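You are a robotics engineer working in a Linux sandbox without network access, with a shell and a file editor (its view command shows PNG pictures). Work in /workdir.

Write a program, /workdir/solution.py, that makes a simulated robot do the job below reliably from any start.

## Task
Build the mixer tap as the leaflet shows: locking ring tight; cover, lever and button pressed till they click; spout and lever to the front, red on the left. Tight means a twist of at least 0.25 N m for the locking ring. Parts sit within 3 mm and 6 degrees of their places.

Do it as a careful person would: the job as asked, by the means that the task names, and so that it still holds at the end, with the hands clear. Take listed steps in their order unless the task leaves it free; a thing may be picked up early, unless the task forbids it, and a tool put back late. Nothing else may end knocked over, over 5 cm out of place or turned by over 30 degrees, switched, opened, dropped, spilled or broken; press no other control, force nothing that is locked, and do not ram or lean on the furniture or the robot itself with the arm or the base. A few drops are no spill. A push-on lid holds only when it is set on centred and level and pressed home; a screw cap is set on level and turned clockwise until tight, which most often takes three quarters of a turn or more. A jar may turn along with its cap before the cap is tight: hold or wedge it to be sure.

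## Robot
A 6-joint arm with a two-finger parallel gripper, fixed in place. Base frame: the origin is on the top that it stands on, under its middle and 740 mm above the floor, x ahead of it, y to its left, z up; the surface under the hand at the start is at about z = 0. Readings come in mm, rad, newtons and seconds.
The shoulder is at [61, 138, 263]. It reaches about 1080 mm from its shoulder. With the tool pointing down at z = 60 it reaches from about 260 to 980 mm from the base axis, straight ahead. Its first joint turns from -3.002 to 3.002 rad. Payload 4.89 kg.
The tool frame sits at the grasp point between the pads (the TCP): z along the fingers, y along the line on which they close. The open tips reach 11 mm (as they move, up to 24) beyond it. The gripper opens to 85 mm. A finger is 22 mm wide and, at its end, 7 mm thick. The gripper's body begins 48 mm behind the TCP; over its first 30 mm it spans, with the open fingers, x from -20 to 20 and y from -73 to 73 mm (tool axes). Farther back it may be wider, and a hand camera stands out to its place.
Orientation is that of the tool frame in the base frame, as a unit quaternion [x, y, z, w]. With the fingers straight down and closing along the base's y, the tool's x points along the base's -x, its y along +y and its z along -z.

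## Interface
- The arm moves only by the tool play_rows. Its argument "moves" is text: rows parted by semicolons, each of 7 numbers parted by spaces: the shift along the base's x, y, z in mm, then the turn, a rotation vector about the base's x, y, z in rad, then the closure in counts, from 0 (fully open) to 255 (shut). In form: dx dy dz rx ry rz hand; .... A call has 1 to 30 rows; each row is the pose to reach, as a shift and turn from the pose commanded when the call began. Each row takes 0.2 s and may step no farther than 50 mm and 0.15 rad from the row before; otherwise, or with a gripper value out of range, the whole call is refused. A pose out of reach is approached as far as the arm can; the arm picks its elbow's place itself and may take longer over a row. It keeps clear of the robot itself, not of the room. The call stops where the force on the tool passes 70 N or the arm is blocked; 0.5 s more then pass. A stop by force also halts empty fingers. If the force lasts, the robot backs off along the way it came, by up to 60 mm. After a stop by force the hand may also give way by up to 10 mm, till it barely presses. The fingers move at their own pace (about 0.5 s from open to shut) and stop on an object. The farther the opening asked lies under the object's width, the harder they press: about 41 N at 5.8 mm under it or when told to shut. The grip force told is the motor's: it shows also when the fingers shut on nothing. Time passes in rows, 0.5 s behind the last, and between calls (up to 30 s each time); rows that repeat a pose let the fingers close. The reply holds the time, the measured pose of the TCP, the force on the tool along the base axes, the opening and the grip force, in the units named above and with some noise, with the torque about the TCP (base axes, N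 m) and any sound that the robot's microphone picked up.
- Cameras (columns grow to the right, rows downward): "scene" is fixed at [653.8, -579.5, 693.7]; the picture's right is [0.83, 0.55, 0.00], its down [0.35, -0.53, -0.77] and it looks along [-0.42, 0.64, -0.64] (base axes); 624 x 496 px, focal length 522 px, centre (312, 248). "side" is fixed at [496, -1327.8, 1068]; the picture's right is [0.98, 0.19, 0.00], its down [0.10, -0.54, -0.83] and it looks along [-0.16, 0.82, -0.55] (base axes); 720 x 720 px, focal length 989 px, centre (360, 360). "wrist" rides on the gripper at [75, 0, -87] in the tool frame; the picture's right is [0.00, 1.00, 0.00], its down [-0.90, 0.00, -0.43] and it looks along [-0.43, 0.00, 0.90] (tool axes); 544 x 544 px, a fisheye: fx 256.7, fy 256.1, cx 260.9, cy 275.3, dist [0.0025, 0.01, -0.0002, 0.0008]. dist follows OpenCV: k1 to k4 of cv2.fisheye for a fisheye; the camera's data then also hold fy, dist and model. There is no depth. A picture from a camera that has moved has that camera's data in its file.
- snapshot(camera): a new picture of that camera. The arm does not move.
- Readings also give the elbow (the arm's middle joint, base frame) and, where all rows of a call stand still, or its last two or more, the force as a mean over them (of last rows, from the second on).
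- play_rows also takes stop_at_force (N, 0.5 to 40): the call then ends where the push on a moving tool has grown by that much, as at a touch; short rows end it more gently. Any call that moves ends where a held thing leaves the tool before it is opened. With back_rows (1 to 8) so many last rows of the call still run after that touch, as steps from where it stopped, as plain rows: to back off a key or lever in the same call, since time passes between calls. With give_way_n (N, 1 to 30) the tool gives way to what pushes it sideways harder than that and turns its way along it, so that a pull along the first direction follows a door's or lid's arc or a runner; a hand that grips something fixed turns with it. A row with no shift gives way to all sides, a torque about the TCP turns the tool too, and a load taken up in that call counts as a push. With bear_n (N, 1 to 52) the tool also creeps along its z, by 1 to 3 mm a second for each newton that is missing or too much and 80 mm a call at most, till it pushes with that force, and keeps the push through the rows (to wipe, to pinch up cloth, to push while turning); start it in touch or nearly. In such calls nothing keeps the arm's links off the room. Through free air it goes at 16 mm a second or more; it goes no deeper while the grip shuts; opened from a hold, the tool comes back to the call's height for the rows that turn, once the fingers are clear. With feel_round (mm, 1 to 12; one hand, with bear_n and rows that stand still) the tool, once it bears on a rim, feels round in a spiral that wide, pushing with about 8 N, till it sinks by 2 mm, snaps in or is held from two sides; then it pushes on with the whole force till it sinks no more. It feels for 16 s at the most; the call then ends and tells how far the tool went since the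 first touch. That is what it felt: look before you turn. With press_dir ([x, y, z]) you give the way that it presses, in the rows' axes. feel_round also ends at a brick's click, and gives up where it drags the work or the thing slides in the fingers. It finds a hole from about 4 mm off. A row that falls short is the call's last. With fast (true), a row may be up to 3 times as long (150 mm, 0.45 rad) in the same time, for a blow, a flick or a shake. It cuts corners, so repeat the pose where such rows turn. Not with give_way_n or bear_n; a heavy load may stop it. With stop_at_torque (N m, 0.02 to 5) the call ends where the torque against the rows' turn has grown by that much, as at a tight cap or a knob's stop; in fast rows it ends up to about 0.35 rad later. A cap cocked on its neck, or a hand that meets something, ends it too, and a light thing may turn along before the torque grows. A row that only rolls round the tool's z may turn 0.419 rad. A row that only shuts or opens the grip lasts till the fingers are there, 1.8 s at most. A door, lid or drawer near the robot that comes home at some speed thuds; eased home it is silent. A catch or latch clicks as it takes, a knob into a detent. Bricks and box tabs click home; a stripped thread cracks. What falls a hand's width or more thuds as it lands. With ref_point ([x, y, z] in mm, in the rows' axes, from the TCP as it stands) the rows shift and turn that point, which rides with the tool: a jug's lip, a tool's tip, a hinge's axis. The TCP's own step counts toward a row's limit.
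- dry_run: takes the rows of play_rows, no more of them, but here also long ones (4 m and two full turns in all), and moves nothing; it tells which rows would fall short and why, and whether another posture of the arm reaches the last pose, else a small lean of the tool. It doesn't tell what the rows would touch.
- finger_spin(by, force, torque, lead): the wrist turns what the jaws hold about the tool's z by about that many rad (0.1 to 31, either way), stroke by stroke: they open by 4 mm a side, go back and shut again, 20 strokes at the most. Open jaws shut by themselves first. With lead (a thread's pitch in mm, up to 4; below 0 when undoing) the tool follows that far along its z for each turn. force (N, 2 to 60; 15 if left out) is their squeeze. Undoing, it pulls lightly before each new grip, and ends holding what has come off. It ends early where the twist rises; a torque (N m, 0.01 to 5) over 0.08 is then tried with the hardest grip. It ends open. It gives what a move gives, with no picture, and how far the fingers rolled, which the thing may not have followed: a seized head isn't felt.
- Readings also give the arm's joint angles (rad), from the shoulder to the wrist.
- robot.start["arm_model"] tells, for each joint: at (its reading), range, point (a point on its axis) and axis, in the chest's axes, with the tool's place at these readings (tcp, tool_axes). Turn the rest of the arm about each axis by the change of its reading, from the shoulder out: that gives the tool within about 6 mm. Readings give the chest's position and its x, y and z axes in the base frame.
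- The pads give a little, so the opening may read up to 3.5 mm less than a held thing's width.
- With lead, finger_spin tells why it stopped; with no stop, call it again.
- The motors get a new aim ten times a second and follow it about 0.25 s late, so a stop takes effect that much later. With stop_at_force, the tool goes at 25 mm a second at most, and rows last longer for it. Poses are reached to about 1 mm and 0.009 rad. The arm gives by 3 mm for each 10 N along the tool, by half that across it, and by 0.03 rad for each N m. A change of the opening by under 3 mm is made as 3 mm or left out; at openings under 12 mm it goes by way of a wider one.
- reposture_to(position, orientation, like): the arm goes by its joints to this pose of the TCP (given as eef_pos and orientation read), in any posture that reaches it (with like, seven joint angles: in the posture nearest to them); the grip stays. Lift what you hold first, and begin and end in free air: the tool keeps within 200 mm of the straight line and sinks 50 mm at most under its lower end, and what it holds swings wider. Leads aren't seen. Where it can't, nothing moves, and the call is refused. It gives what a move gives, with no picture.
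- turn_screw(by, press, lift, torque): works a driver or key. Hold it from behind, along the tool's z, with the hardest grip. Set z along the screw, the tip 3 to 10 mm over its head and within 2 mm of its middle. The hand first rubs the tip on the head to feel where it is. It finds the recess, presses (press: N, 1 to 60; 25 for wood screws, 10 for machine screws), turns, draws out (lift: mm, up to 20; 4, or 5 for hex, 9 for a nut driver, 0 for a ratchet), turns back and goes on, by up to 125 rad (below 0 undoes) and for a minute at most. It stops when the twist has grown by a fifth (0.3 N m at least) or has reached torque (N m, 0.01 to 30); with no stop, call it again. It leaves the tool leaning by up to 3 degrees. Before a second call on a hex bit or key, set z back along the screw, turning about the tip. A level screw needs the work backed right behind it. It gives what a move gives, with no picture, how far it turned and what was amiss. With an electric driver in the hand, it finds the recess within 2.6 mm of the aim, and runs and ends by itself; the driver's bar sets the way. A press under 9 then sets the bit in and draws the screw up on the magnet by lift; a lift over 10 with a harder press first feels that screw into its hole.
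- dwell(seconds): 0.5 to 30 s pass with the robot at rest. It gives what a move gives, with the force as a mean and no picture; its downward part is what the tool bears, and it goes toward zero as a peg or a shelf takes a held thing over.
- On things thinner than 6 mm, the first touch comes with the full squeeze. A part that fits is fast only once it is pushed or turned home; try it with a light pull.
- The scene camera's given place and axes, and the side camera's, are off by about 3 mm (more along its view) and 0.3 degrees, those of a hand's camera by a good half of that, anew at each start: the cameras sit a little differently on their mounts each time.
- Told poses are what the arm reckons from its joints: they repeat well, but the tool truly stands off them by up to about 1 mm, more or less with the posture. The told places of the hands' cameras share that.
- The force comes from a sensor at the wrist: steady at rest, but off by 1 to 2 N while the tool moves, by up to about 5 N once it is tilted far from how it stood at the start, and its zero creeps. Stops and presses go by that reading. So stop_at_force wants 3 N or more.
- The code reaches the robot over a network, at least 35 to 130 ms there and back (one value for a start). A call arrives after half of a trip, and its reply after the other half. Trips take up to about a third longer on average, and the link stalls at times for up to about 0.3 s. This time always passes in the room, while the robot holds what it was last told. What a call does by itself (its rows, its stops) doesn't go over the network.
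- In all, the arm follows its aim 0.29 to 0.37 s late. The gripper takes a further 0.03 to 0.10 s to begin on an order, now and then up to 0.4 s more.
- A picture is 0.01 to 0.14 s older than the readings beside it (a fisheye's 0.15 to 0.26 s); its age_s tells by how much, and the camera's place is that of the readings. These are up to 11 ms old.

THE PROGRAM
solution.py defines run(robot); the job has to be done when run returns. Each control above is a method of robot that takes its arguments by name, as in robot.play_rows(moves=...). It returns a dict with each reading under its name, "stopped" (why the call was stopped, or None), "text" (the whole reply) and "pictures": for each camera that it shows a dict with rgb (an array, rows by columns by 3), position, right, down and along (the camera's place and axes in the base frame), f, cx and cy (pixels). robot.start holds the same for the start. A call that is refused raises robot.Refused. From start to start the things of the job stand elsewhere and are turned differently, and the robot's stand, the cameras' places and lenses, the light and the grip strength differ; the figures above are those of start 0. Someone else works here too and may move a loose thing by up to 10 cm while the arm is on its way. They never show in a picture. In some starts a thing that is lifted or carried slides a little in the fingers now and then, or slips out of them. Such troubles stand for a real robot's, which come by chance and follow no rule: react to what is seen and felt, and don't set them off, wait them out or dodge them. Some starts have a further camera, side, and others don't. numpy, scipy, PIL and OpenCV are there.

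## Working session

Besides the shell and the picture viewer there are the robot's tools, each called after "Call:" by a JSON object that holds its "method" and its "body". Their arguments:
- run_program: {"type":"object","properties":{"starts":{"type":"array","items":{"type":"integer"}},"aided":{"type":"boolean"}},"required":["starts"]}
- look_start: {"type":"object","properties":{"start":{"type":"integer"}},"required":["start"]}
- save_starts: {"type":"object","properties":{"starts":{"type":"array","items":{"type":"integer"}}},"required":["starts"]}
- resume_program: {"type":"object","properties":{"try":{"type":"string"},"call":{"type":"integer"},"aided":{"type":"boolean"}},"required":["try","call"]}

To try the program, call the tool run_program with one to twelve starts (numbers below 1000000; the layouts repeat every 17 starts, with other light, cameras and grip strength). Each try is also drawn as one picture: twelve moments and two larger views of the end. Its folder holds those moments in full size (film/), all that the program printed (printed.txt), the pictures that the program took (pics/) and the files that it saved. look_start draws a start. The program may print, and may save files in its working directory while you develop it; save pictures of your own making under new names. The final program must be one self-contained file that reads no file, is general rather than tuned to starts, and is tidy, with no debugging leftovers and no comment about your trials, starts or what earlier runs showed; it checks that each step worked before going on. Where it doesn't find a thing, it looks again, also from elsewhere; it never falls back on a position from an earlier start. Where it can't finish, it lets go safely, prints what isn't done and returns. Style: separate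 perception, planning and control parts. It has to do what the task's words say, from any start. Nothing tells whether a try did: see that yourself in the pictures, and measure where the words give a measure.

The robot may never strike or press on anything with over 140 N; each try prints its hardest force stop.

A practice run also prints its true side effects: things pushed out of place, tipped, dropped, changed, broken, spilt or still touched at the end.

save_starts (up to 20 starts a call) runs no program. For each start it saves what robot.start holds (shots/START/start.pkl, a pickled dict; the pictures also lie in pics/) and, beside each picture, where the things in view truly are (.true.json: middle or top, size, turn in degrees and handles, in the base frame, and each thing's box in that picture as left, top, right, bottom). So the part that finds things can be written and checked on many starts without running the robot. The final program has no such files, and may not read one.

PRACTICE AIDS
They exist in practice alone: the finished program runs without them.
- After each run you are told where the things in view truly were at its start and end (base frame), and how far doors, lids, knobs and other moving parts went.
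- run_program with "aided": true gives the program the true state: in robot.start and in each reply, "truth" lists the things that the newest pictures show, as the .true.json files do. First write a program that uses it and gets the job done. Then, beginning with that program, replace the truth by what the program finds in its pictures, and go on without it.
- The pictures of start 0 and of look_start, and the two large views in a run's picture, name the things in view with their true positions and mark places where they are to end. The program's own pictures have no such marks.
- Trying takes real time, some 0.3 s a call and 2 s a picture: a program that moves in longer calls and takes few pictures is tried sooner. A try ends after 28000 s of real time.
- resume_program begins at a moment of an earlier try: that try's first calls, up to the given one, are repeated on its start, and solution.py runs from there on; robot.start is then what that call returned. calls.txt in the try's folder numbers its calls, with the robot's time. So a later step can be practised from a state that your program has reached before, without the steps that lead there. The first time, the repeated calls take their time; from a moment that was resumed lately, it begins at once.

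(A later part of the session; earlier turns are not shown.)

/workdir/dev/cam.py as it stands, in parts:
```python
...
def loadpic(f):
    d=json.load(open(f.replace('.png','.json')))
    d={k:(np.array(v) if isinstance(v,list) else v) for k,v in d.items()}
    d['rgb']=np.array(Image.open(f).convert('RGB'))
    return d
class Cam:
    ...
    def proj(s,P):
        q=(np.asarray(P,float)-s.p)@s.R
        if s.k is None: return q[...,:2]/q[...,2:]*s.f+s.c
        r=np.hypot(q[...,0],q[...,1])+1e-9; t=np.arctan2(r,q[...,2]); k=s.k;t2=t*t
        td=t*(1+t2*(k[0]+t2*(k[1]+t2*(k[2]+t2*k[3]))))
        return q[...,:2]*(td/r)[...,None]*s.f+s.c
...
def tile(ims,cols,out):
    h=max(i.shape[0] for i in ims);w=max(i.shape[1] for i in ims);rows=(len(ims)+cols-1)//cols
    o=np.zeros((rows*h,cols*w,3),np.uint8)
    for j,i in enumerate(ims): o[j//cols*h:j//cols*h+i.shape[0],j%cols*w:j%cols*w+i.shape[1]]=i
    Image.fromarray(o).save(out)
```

View /workdir/pics/t.png

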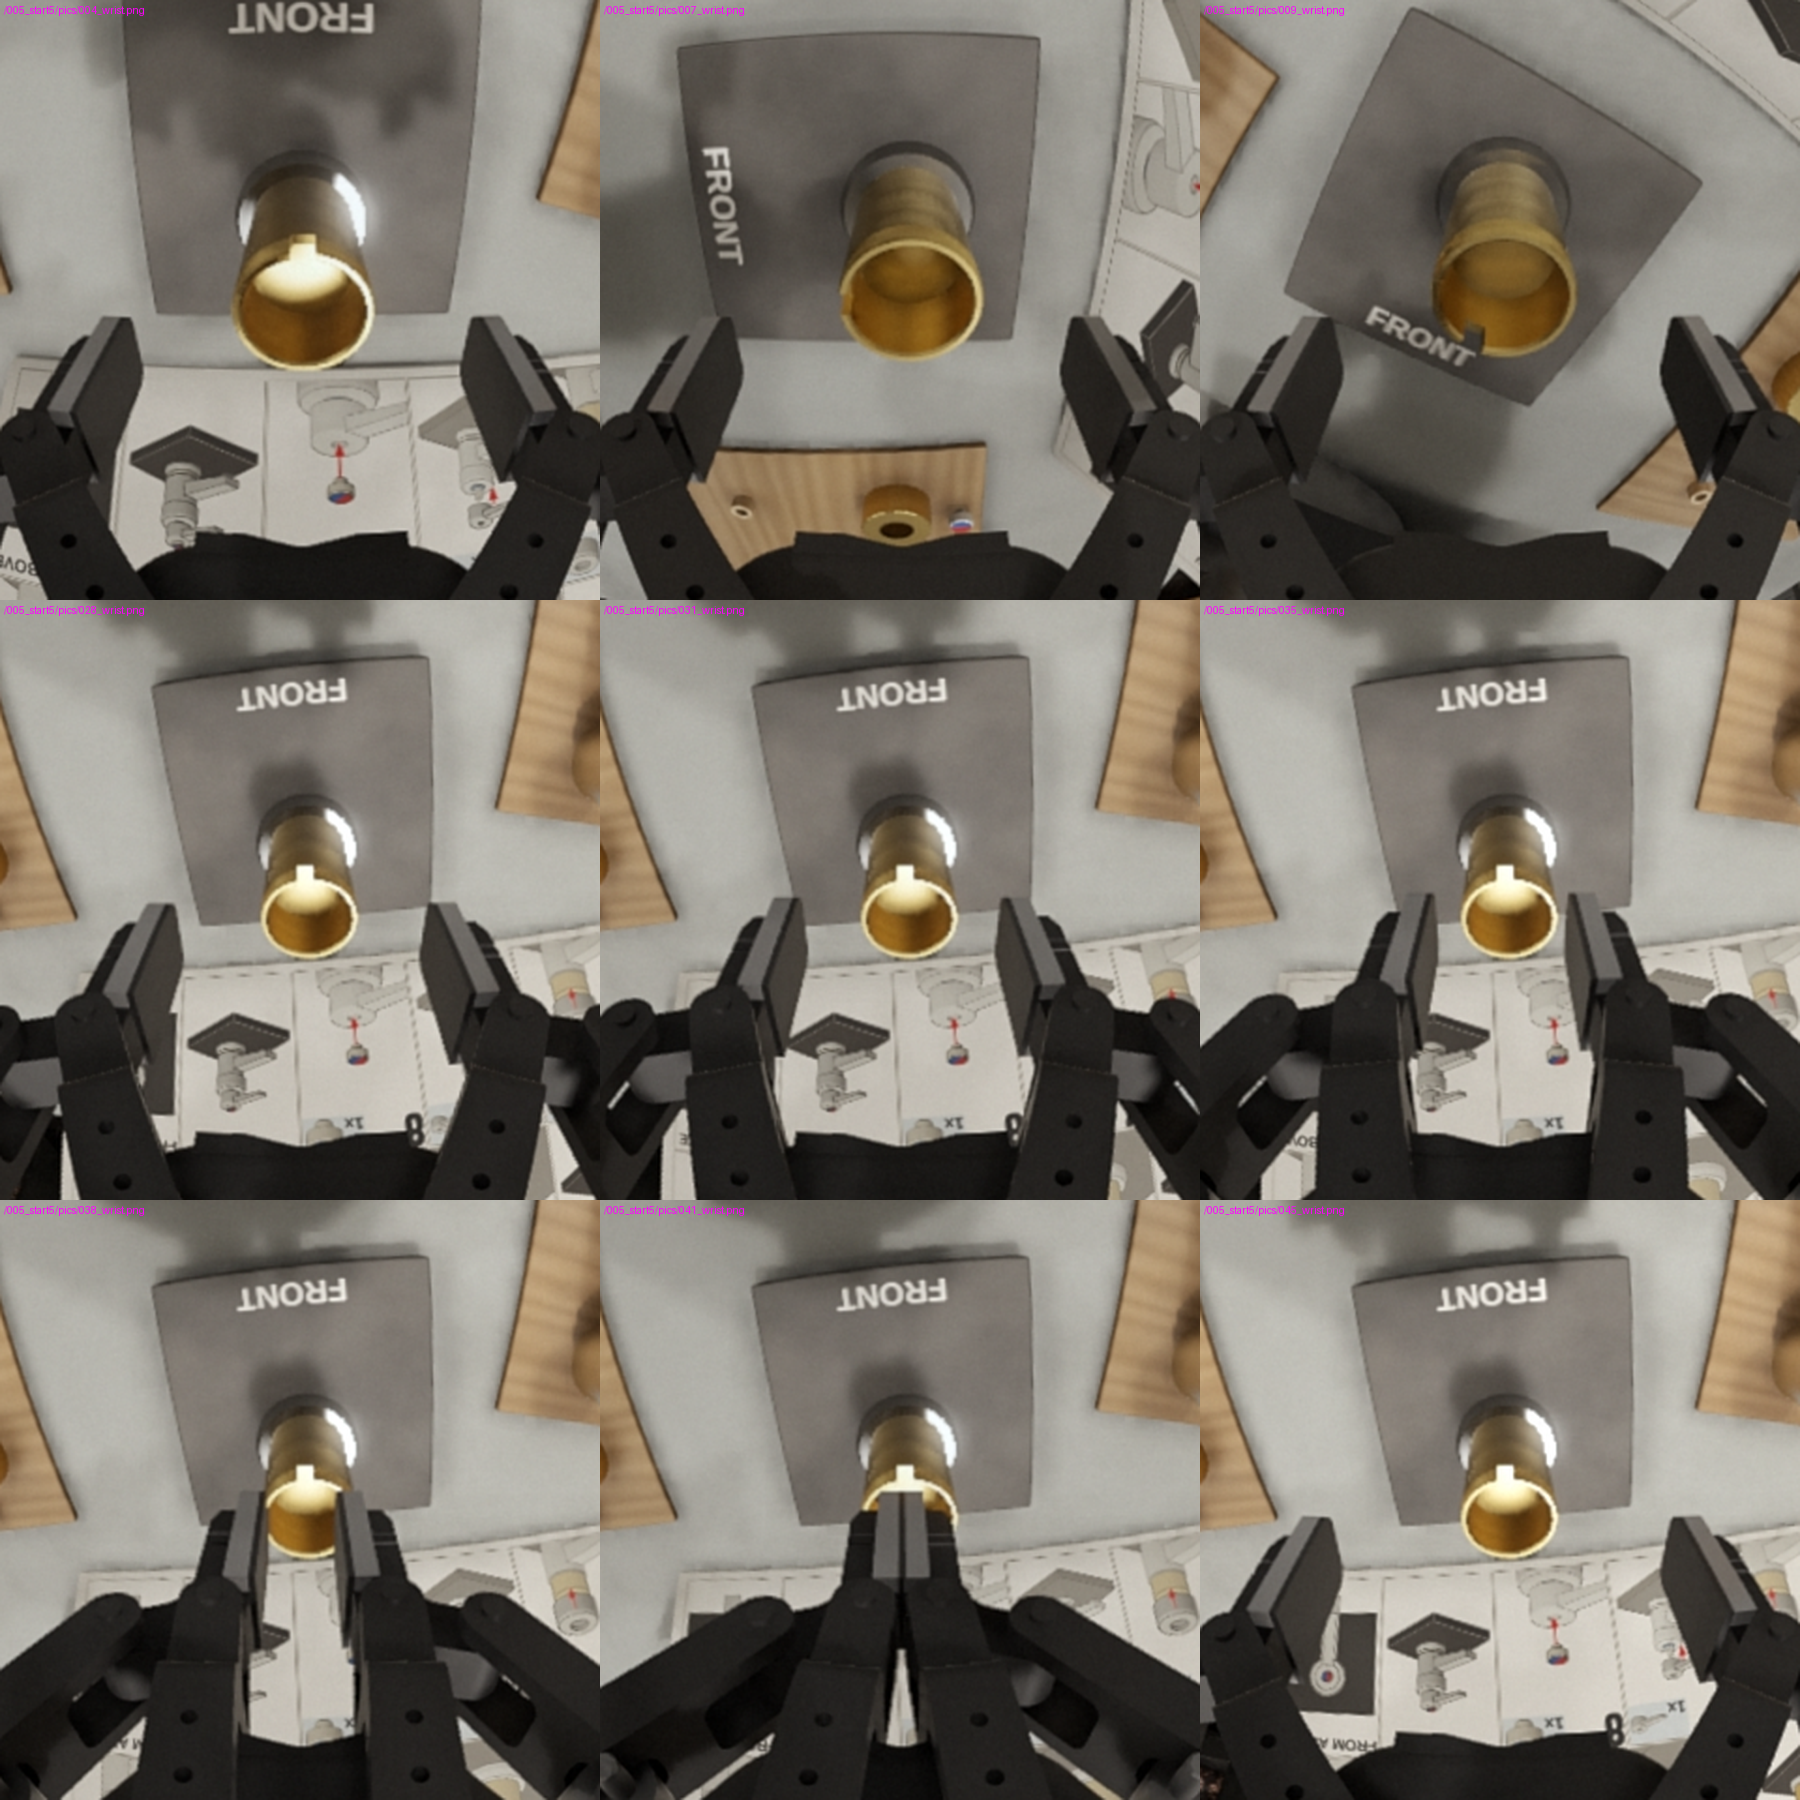

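```bash
cd /workdir; cat > dev/fit.py <<'EOF'
from cam import *
from scipy.optimize import least_squares
from scipy.spatial.transform import Rotation as Rot
import copy
def circle(x,y,z,r,n=60,a0=0,a1=2*np.pi):
    a=a0+(a1-a0)*(np.arange(n)+.5)/n
    return np.c_[x+r*np.cos(a),y+r*np.sin(a),np.full(n,z)],np.c_[-np.sin(a),np.cos(a),np.zeros(n)]
def seg(A,B,n=20):
    A,B=np.array(A,float),np.array(B,float);t=(np.arange(n)+.5)/n
    return A+t[:,None]*(B-A),np.tile((B-A)/np.linalg.norm(B-A),(n,1))
def cat(cs): return np.vstack([c[0] for c in cs]),np.vstack([c[1] for c in cs])
def corrected(c,m):
    d=copy.copy(c); d.p=c.p+c.R@m[:3]; d.R=c.R@Rot.from_rotvec(m[3:6]/100).as_matrix(); return d
def find(c,P,T,reach):
    if not hasattr(c,'F'): c.F=cv2.GaussianBlur(c.rgb.astype(np.float32),(0,0),0.6)
    u=c.proj(P);t=c.proj(P+T*0.3)-u;t/=np.linalg.norm(t,axis=1,keepdims=True);n=np.c_[t[:,1],-t[:,0]]
    s=np.arange(-reach-1,reach+1.01,0.25)
    pr=0
    for k in (-1,0,1):
        q=(u[:,None]+s[None,:,None]*n[:,None]+k*t[:,None]).astype(np.float32)
        pr=pr+cv2.remap(c.F,q[...,0],q[...,1],cv2.INTER_CUBIC)/3
    g=np.linalg.norm(pr[:,4:]-pr[:,:-4],axis=2);s=s[2:-2]
    pk=(g[:,1:-1]>=g[:,:-2])&(g[:,1:-1]>g[:,2:])
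    sc=np.sqrt(g[:,1:-1])*pk*np.exp(-0.5*(s[1:-1]/reach)**2)
    i=sc.argmax(1)+1;r=np.arange(len(i));a,b,d=g[r,i-1],g[r,i],g[r,i+1]
    off=s[i]+0.25*np.clip(0.5*(a-d)/(a-2*b+d-1e-9),-1,1)
    w=np.clip(b/12,0,1)*(sc.max(1)>0)*(b>3)
    return u+off[:,None]*n,n,w
def fit(cams,model,p0,sig,mount=None,reaches=(5,3,2,1.5,1.5),vis=None):
    free=mount is None
    p=np.r_[p0,np.zeros(6)] if free else np.array(p0,float);n=len(p0);pp=p.copy()
    sg=np.r_[sig,[2,2,2,.3,.3,.3]] if free else np.array(sig,float)
    for c in cams: c.F=cv2.GaussianBlur(c.rgb.astype(np.float32),(0,0),0.6)
    for reach in reaches:
        P,T=model(p[:n]);cs=[corrected(c,p[n:] if free else mount) for c in cams]
        E=[find(c,P,T,reach) for c in cs]
        def res(q):
            P,_=model(q[:n])
            r=np.concatenate([((corrected(c,q[n:] if free else mount).proj(P)-e)*nn).sum(1)*w for c,(e,nn,w) in zip(cams,E)])
            s=reach/4
            return np.r_[np.sign(r)*s*np.sqrt(np.log1p((r/s)**2)),(q-pp)/sg]
        o=least_squares(res,p,max_nfev=15);p=o.x
    print('rms',np.sqrt(np.mean(o.fun**2)).round(3),'p',p.round(2))
    return p
def overlay(c,P,ctr,half=60,k=5):
    u=c.proj(P);u0=np.round(c.proj(np.array(ctr,float))).astype(int)-half
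    M=np.array([[k,0,-k*u0[0]],[0,k,-k*u0[1]]],float)
    im=cv2.warpAffine(c.rgb,M,(2*half*k,2*half*k),flags=cv2.INTER_CUBIC)
    for q in (u-u0)*k:
        if np.all(np.abs(q)<5000): cv2.circle(im,(int(round(q[0])),int(round(q[1]))),1,(255,0,255),-1)
    return im
EOF
cat > dev/g1.py <<'EOF'
from fit import *
L=lambda i:Cam(loadpic('../runs/005_start5/pics/%03d_wrist.png'%i))
cams=[L(i) for i in (4,7,9,13,16,18,21,23,26,45)]
def model(p):
    x,y,z,ro,ri,zp,f,b,h,w,rf,zf=p
    c,s=np.cos(w/100),np.sin(w/100)
    Q=lambda a,d:[x+a*c-d*s,y+a*s+d*c,zp]
    return cat([circle(x,y,z,ro),circle(x,y,z,ri),seg(Q(-f,-h),Q(-f,h)),seg(Q(b,-h),Q(b,h)),seg(Q(-f,-h),Q(b,-h)),seg(Q(-f,h),Q(b,h))])
p=fit(cams,model,[350,-20,105,21,18.5,20,97,58,75,0,28,30],[5]*12,reaches=(6,4,3,2,1.5,1.5,1.5))
np.save('m5.npy',p[12:])
tile([overlay(corrected(c,p[12:]),model(p[:12])[0],[350,-20,60],100,3) for c in cams[:6]],3,'../pics/t.png')
EOF
cd dev; python3 g1.py
```

```text
rms 0.339 p [ 3.5110e+02 -2.0390e+01  1.0567e+02  1.9350e+01  1.9350e+01  2.1340e+01
  9.8670e+01  5.6140e+01  7.4770e+01  1.9000e-01  2.8000e+01  3.0000e+01
  6.0000e-02  2.0800e+00  1.7600e+00 -5.5000e-01  2.5000e-01  1.3000e-01]
```

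View /workdir/pics/t.png

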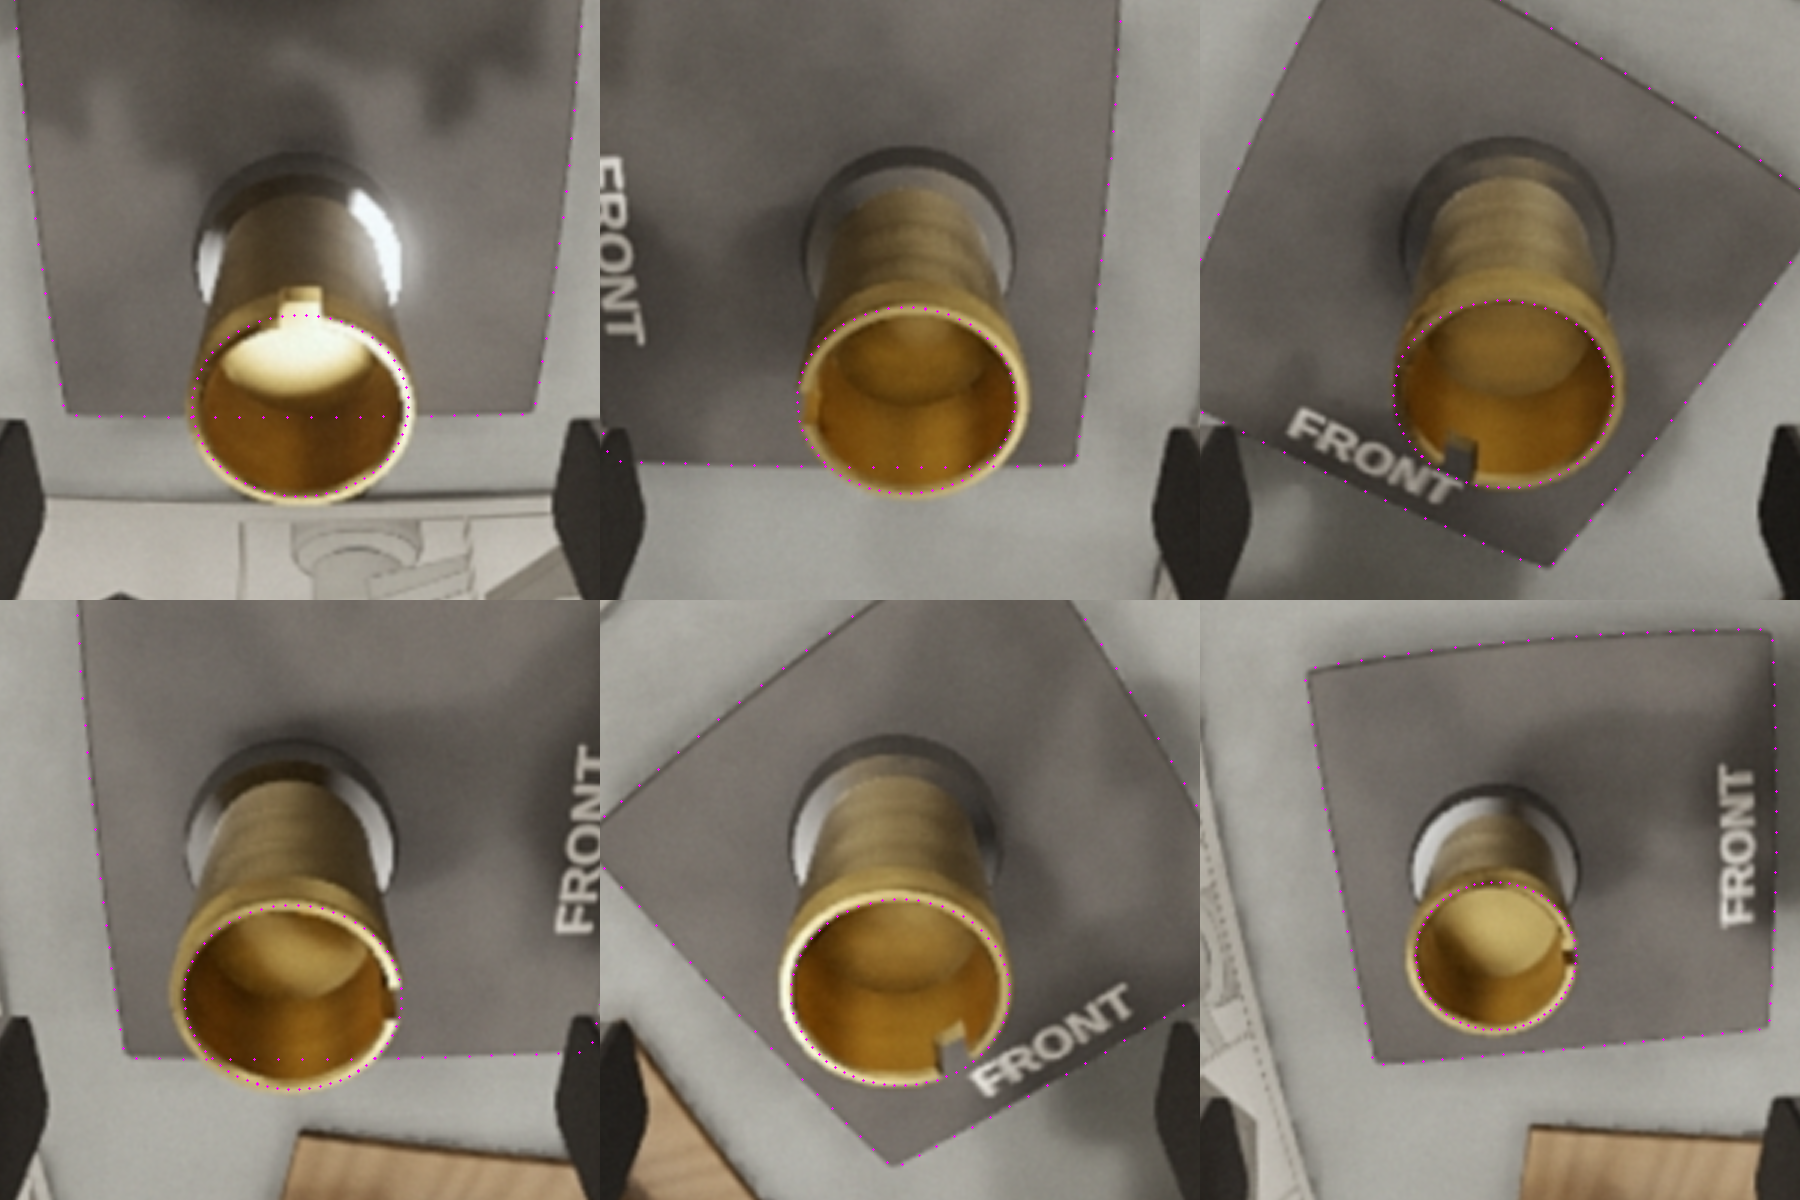

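```bash
cd /workdir/dev; cat > g1.py <<'EOF'
from fit import *
np.set_printoptions(suppress=True,linewidth=200)
L=lambda i:Cam(loadpic('../runs/005_start5/pics/%03d_wrist.png'%i))
cams=[L(i) for i in (4,7,9,13,16,18,21,23,26,45)]
def model(p):
    x,y,z,ro,ri,zp,f,b,h,w,rf,zf=p
    c,s=np.cos(w/100),np.sin(w/100)
    Q=lambda a,d:[x+a*c-d*s,y+a*s+d*c,zp]
    return cat([circle(x,y,z,ro),circle(x,y,z,ri),seg(Q(-f,-h),Q(-f,h)),seg(Q(b,-h),Q(b,h)),seg(Q(-f,-h),Q(b,-h)),seg(Q(-f,h),Q(b,h))])
def fit2(p0,m0):
    import fit as F
    cs=[corrected(c,m0) for c in cams]
    p=fit(cs,model,p0,[5]*12,reaches=(1.5,1.5,1.5,1.5))
    return p[:12],m0+p[12:]
p,m=fit2([351.1,-20.4,105.6,20.8,18.2,21.3,98.6,56.1,74.8,0.2,28,30],np.array([0.06,2.08,1.76,-.55,.25,.13]))
p,m=fit2(p,m)
print(m)
np.save('m5.npy',m)
tile([overlay(corrected(c,m),model(p[:12])[0],[350,-20,90],60,5) for c in cams[:6]],3,'../pics/t.png')
for c in cams:
    fit([c],lambda q:cat([circle(q[0],q[1],p[2],p[3]),circle(q[0],q[1],p[2],p[4])]),p[:2],[5,5],mount=m,reaches=(1.5,1.5))
EOF
python3 g1.py
```

```text
rms 0.26 p [352.28 -20.41 105.44  20.41  18.43  20.43 100.13  55.1   74.94   0.15  28.    30.     0.05  -0.26   0.27   0.02  -0.03   0.03]
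rms 0.26 p [352.27 -20.41 105.04  20.42  18.43  20.02 100.13  55.11  74.95   0.13  28.    30.     0.03  -0.15   0.35   0.01  -0.01   0.02]
[ 0.13627529  1.66612674  2.38133742 -0.51747725  0.20768736  0.17174907]
rms 0.25 p [352.07 -20.32]
rms 0.27 p [352.35 -20.64]
rms 0.305 p [352.48 -20.6 ]
rms 0.257 p [352.3  -20.53]
rms 0.201 p [352.37 -20.21]
rms 0.28 p [352.26 -20.4 ]
rms 0.215 p [352.19 -20.34]
rms 0.196 p [352.07 -20.36]
rms 0.242 p [352.28 -20.39]
rms 0.227 p [352.47 -20.42]
```

View /workdir/pics/t.png

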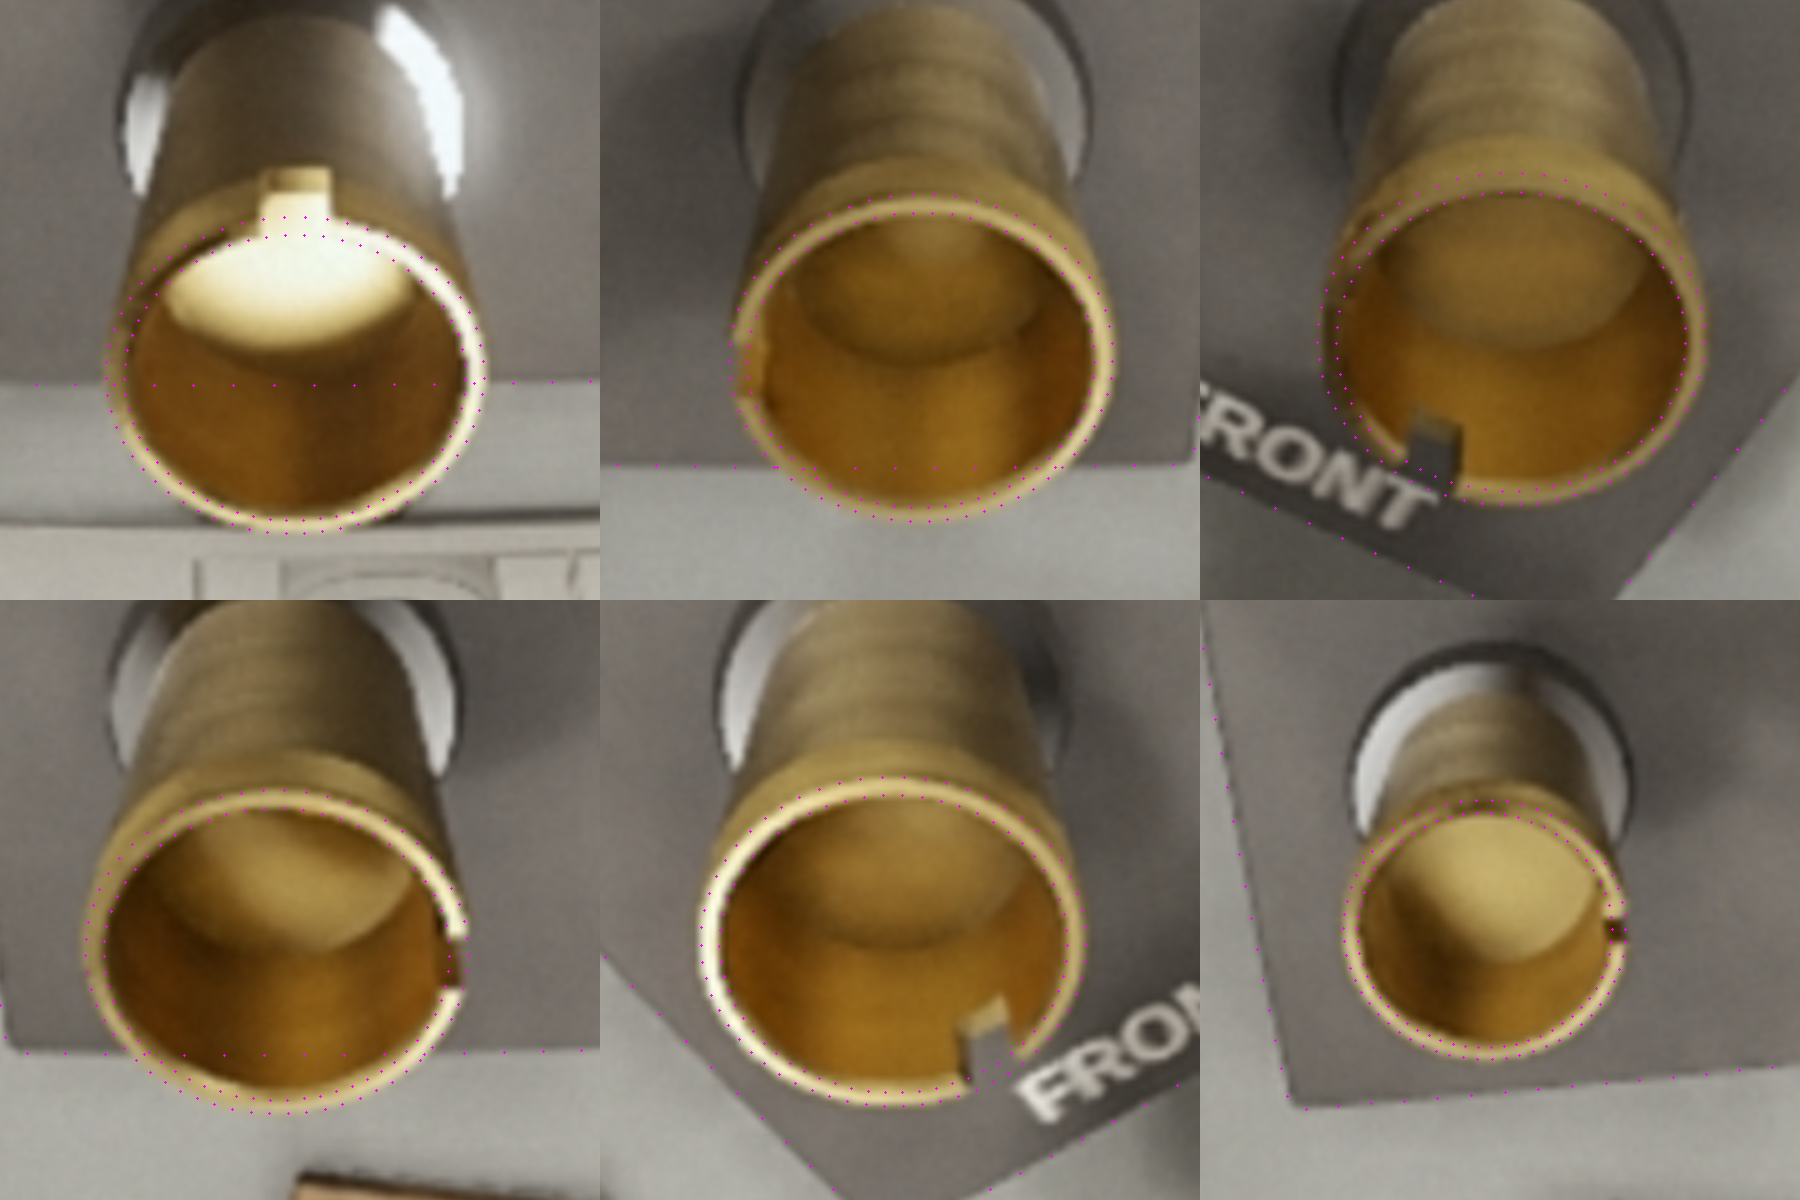

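```bash
cd /workdir/dev; cat > g2.py <<'EOF'
from fit import *
np.set_printoptions(suppress=True,linewidth=200)
m=np.load('m5.npy')
L=lambda i:corrected(Cam(loadpic('../runs/005_start5/pics/%03d_wrist.png'%i)),m)
K=lambda i:corrected(Cam(loadpic('../runs/004_start5/pics/%03d_wrist.png'%i)),m)
print(sorted(f[-13:-10] for f in glob.glob('../runs/004_start5/pics/*wrist.png')))
Z=np.zeros(6)
ims=[]
def circs(name,cams,x,y,zr,reaches=(4,3,2,1.5,1.5)):
    model=lambda p:cat([circle(p[0],p[1],p[2+2*i],p[3+2*i]) for i in range(len(zr))])
    print(name)
    p=fit(cams,model,[x,y]+[v for q in zr for v in q],[3]*(2+2*len(zr)),mount=Z,reaches=reaches)
    for c in cams[:3]: ims.append(overlay(c,model(p)[0],[p[0],p[1],p[2]],75,4))
    return p
circs('slip',[L(i) for i in (70,73,75)]+[K(44),K(47)],214,328,[(23,26),(23,21.5)],reaches=(2,2,1.5,1.5))
circs('lock',[L(i) for i in (80,82,85)]+[K(10),K(12)],346,-258,[(33,24.5),(33,12)])
circs('cover',[L(i) for i in (108,111,113)]+[K(15),K(17)],255,-411,[(38,13),(30,28.5)])
tile(ims,3,'../pics/t.png');ims=[]
circs('button',[L(i) for i in (89,92,94)]+[K(8),K(12)],394,-270,[(23,9),(23,7.8)],reaches=(1.5,1.2,1.2,1.2))
circs('lever',[L(i) for i in (99,101,104)]+[K(3),K(5)],346,-357,[(34,19),(34,5)])
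circs('cart',[L(i) for i in (49,52,56)]+[K(29),K(31)],343,246,[(52,17.5),(62,11)])
tile(ims,3,'../pics/t2.png');ims=[]
EOF
python3 g2.py
```

```text
['000', '003', '006', '008', '010', '012', '015', '017', '021', '023', '025', '029', '031', '034', '036', '040', '042', '044', '047']
slip
rms 0.275 p [212.83 326.51  22.62  26.36  21.46  21.43]
lock
rms 0.298 p [ 346.11 -257.89   33.1    23.83   32.98   12.19]
cover
rms 0.31 p [ 254.83 -410.79   38.19   12.64   36.31   27.33]
button
rms 0.242 p [ 393.84 -270.56   22.59    9.07   23.18    7.39]Traceback (most recent call last):
  File "/workdir/dev/g2.py", line 20, in <module>
    circs('lever',[L(i) for i in (99,101,104)]+[K(3),K(5)],346,-357,[(34,19),(34,5)])
                                                     ~^^^
  File "/workdir/dev/g2.py", line 5, in <lambda>
    K=lambda i:corrected(Cam(loadpic('../runs/004_start5/pics/%03d_wrist.png'%i)),m)
                             ~~~~~~~^^^^^^^^^^^^^^^^^^^^^^^^^^^^^^^^^^^^^^^^^^^^
  File "/workdir/dev/cam.py", line 4, in loadpic
    d=json.load(open(f.replace('.png','.json')))
                ~~~~^^^^^^^^^^^^^^^^^^^^^^^^^^^
FileNotFoundError: [Errno 2] No such file or directory: '../runs/004_start5/pics/005_wrist.json'
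```

```bash
cd /workdir/dev; sed -i 's/K(3),K(5)/K(3),K(6)/' g2.py; python3 g2.py | tail -4
```

```text
lever
rms 0.358 p [ 345.93 -357.28   33.96   18.36   36.02    5.28]
cart
rms 0.301 p [341.8  244.41  50.26  17.53  58.68  11.78]
```

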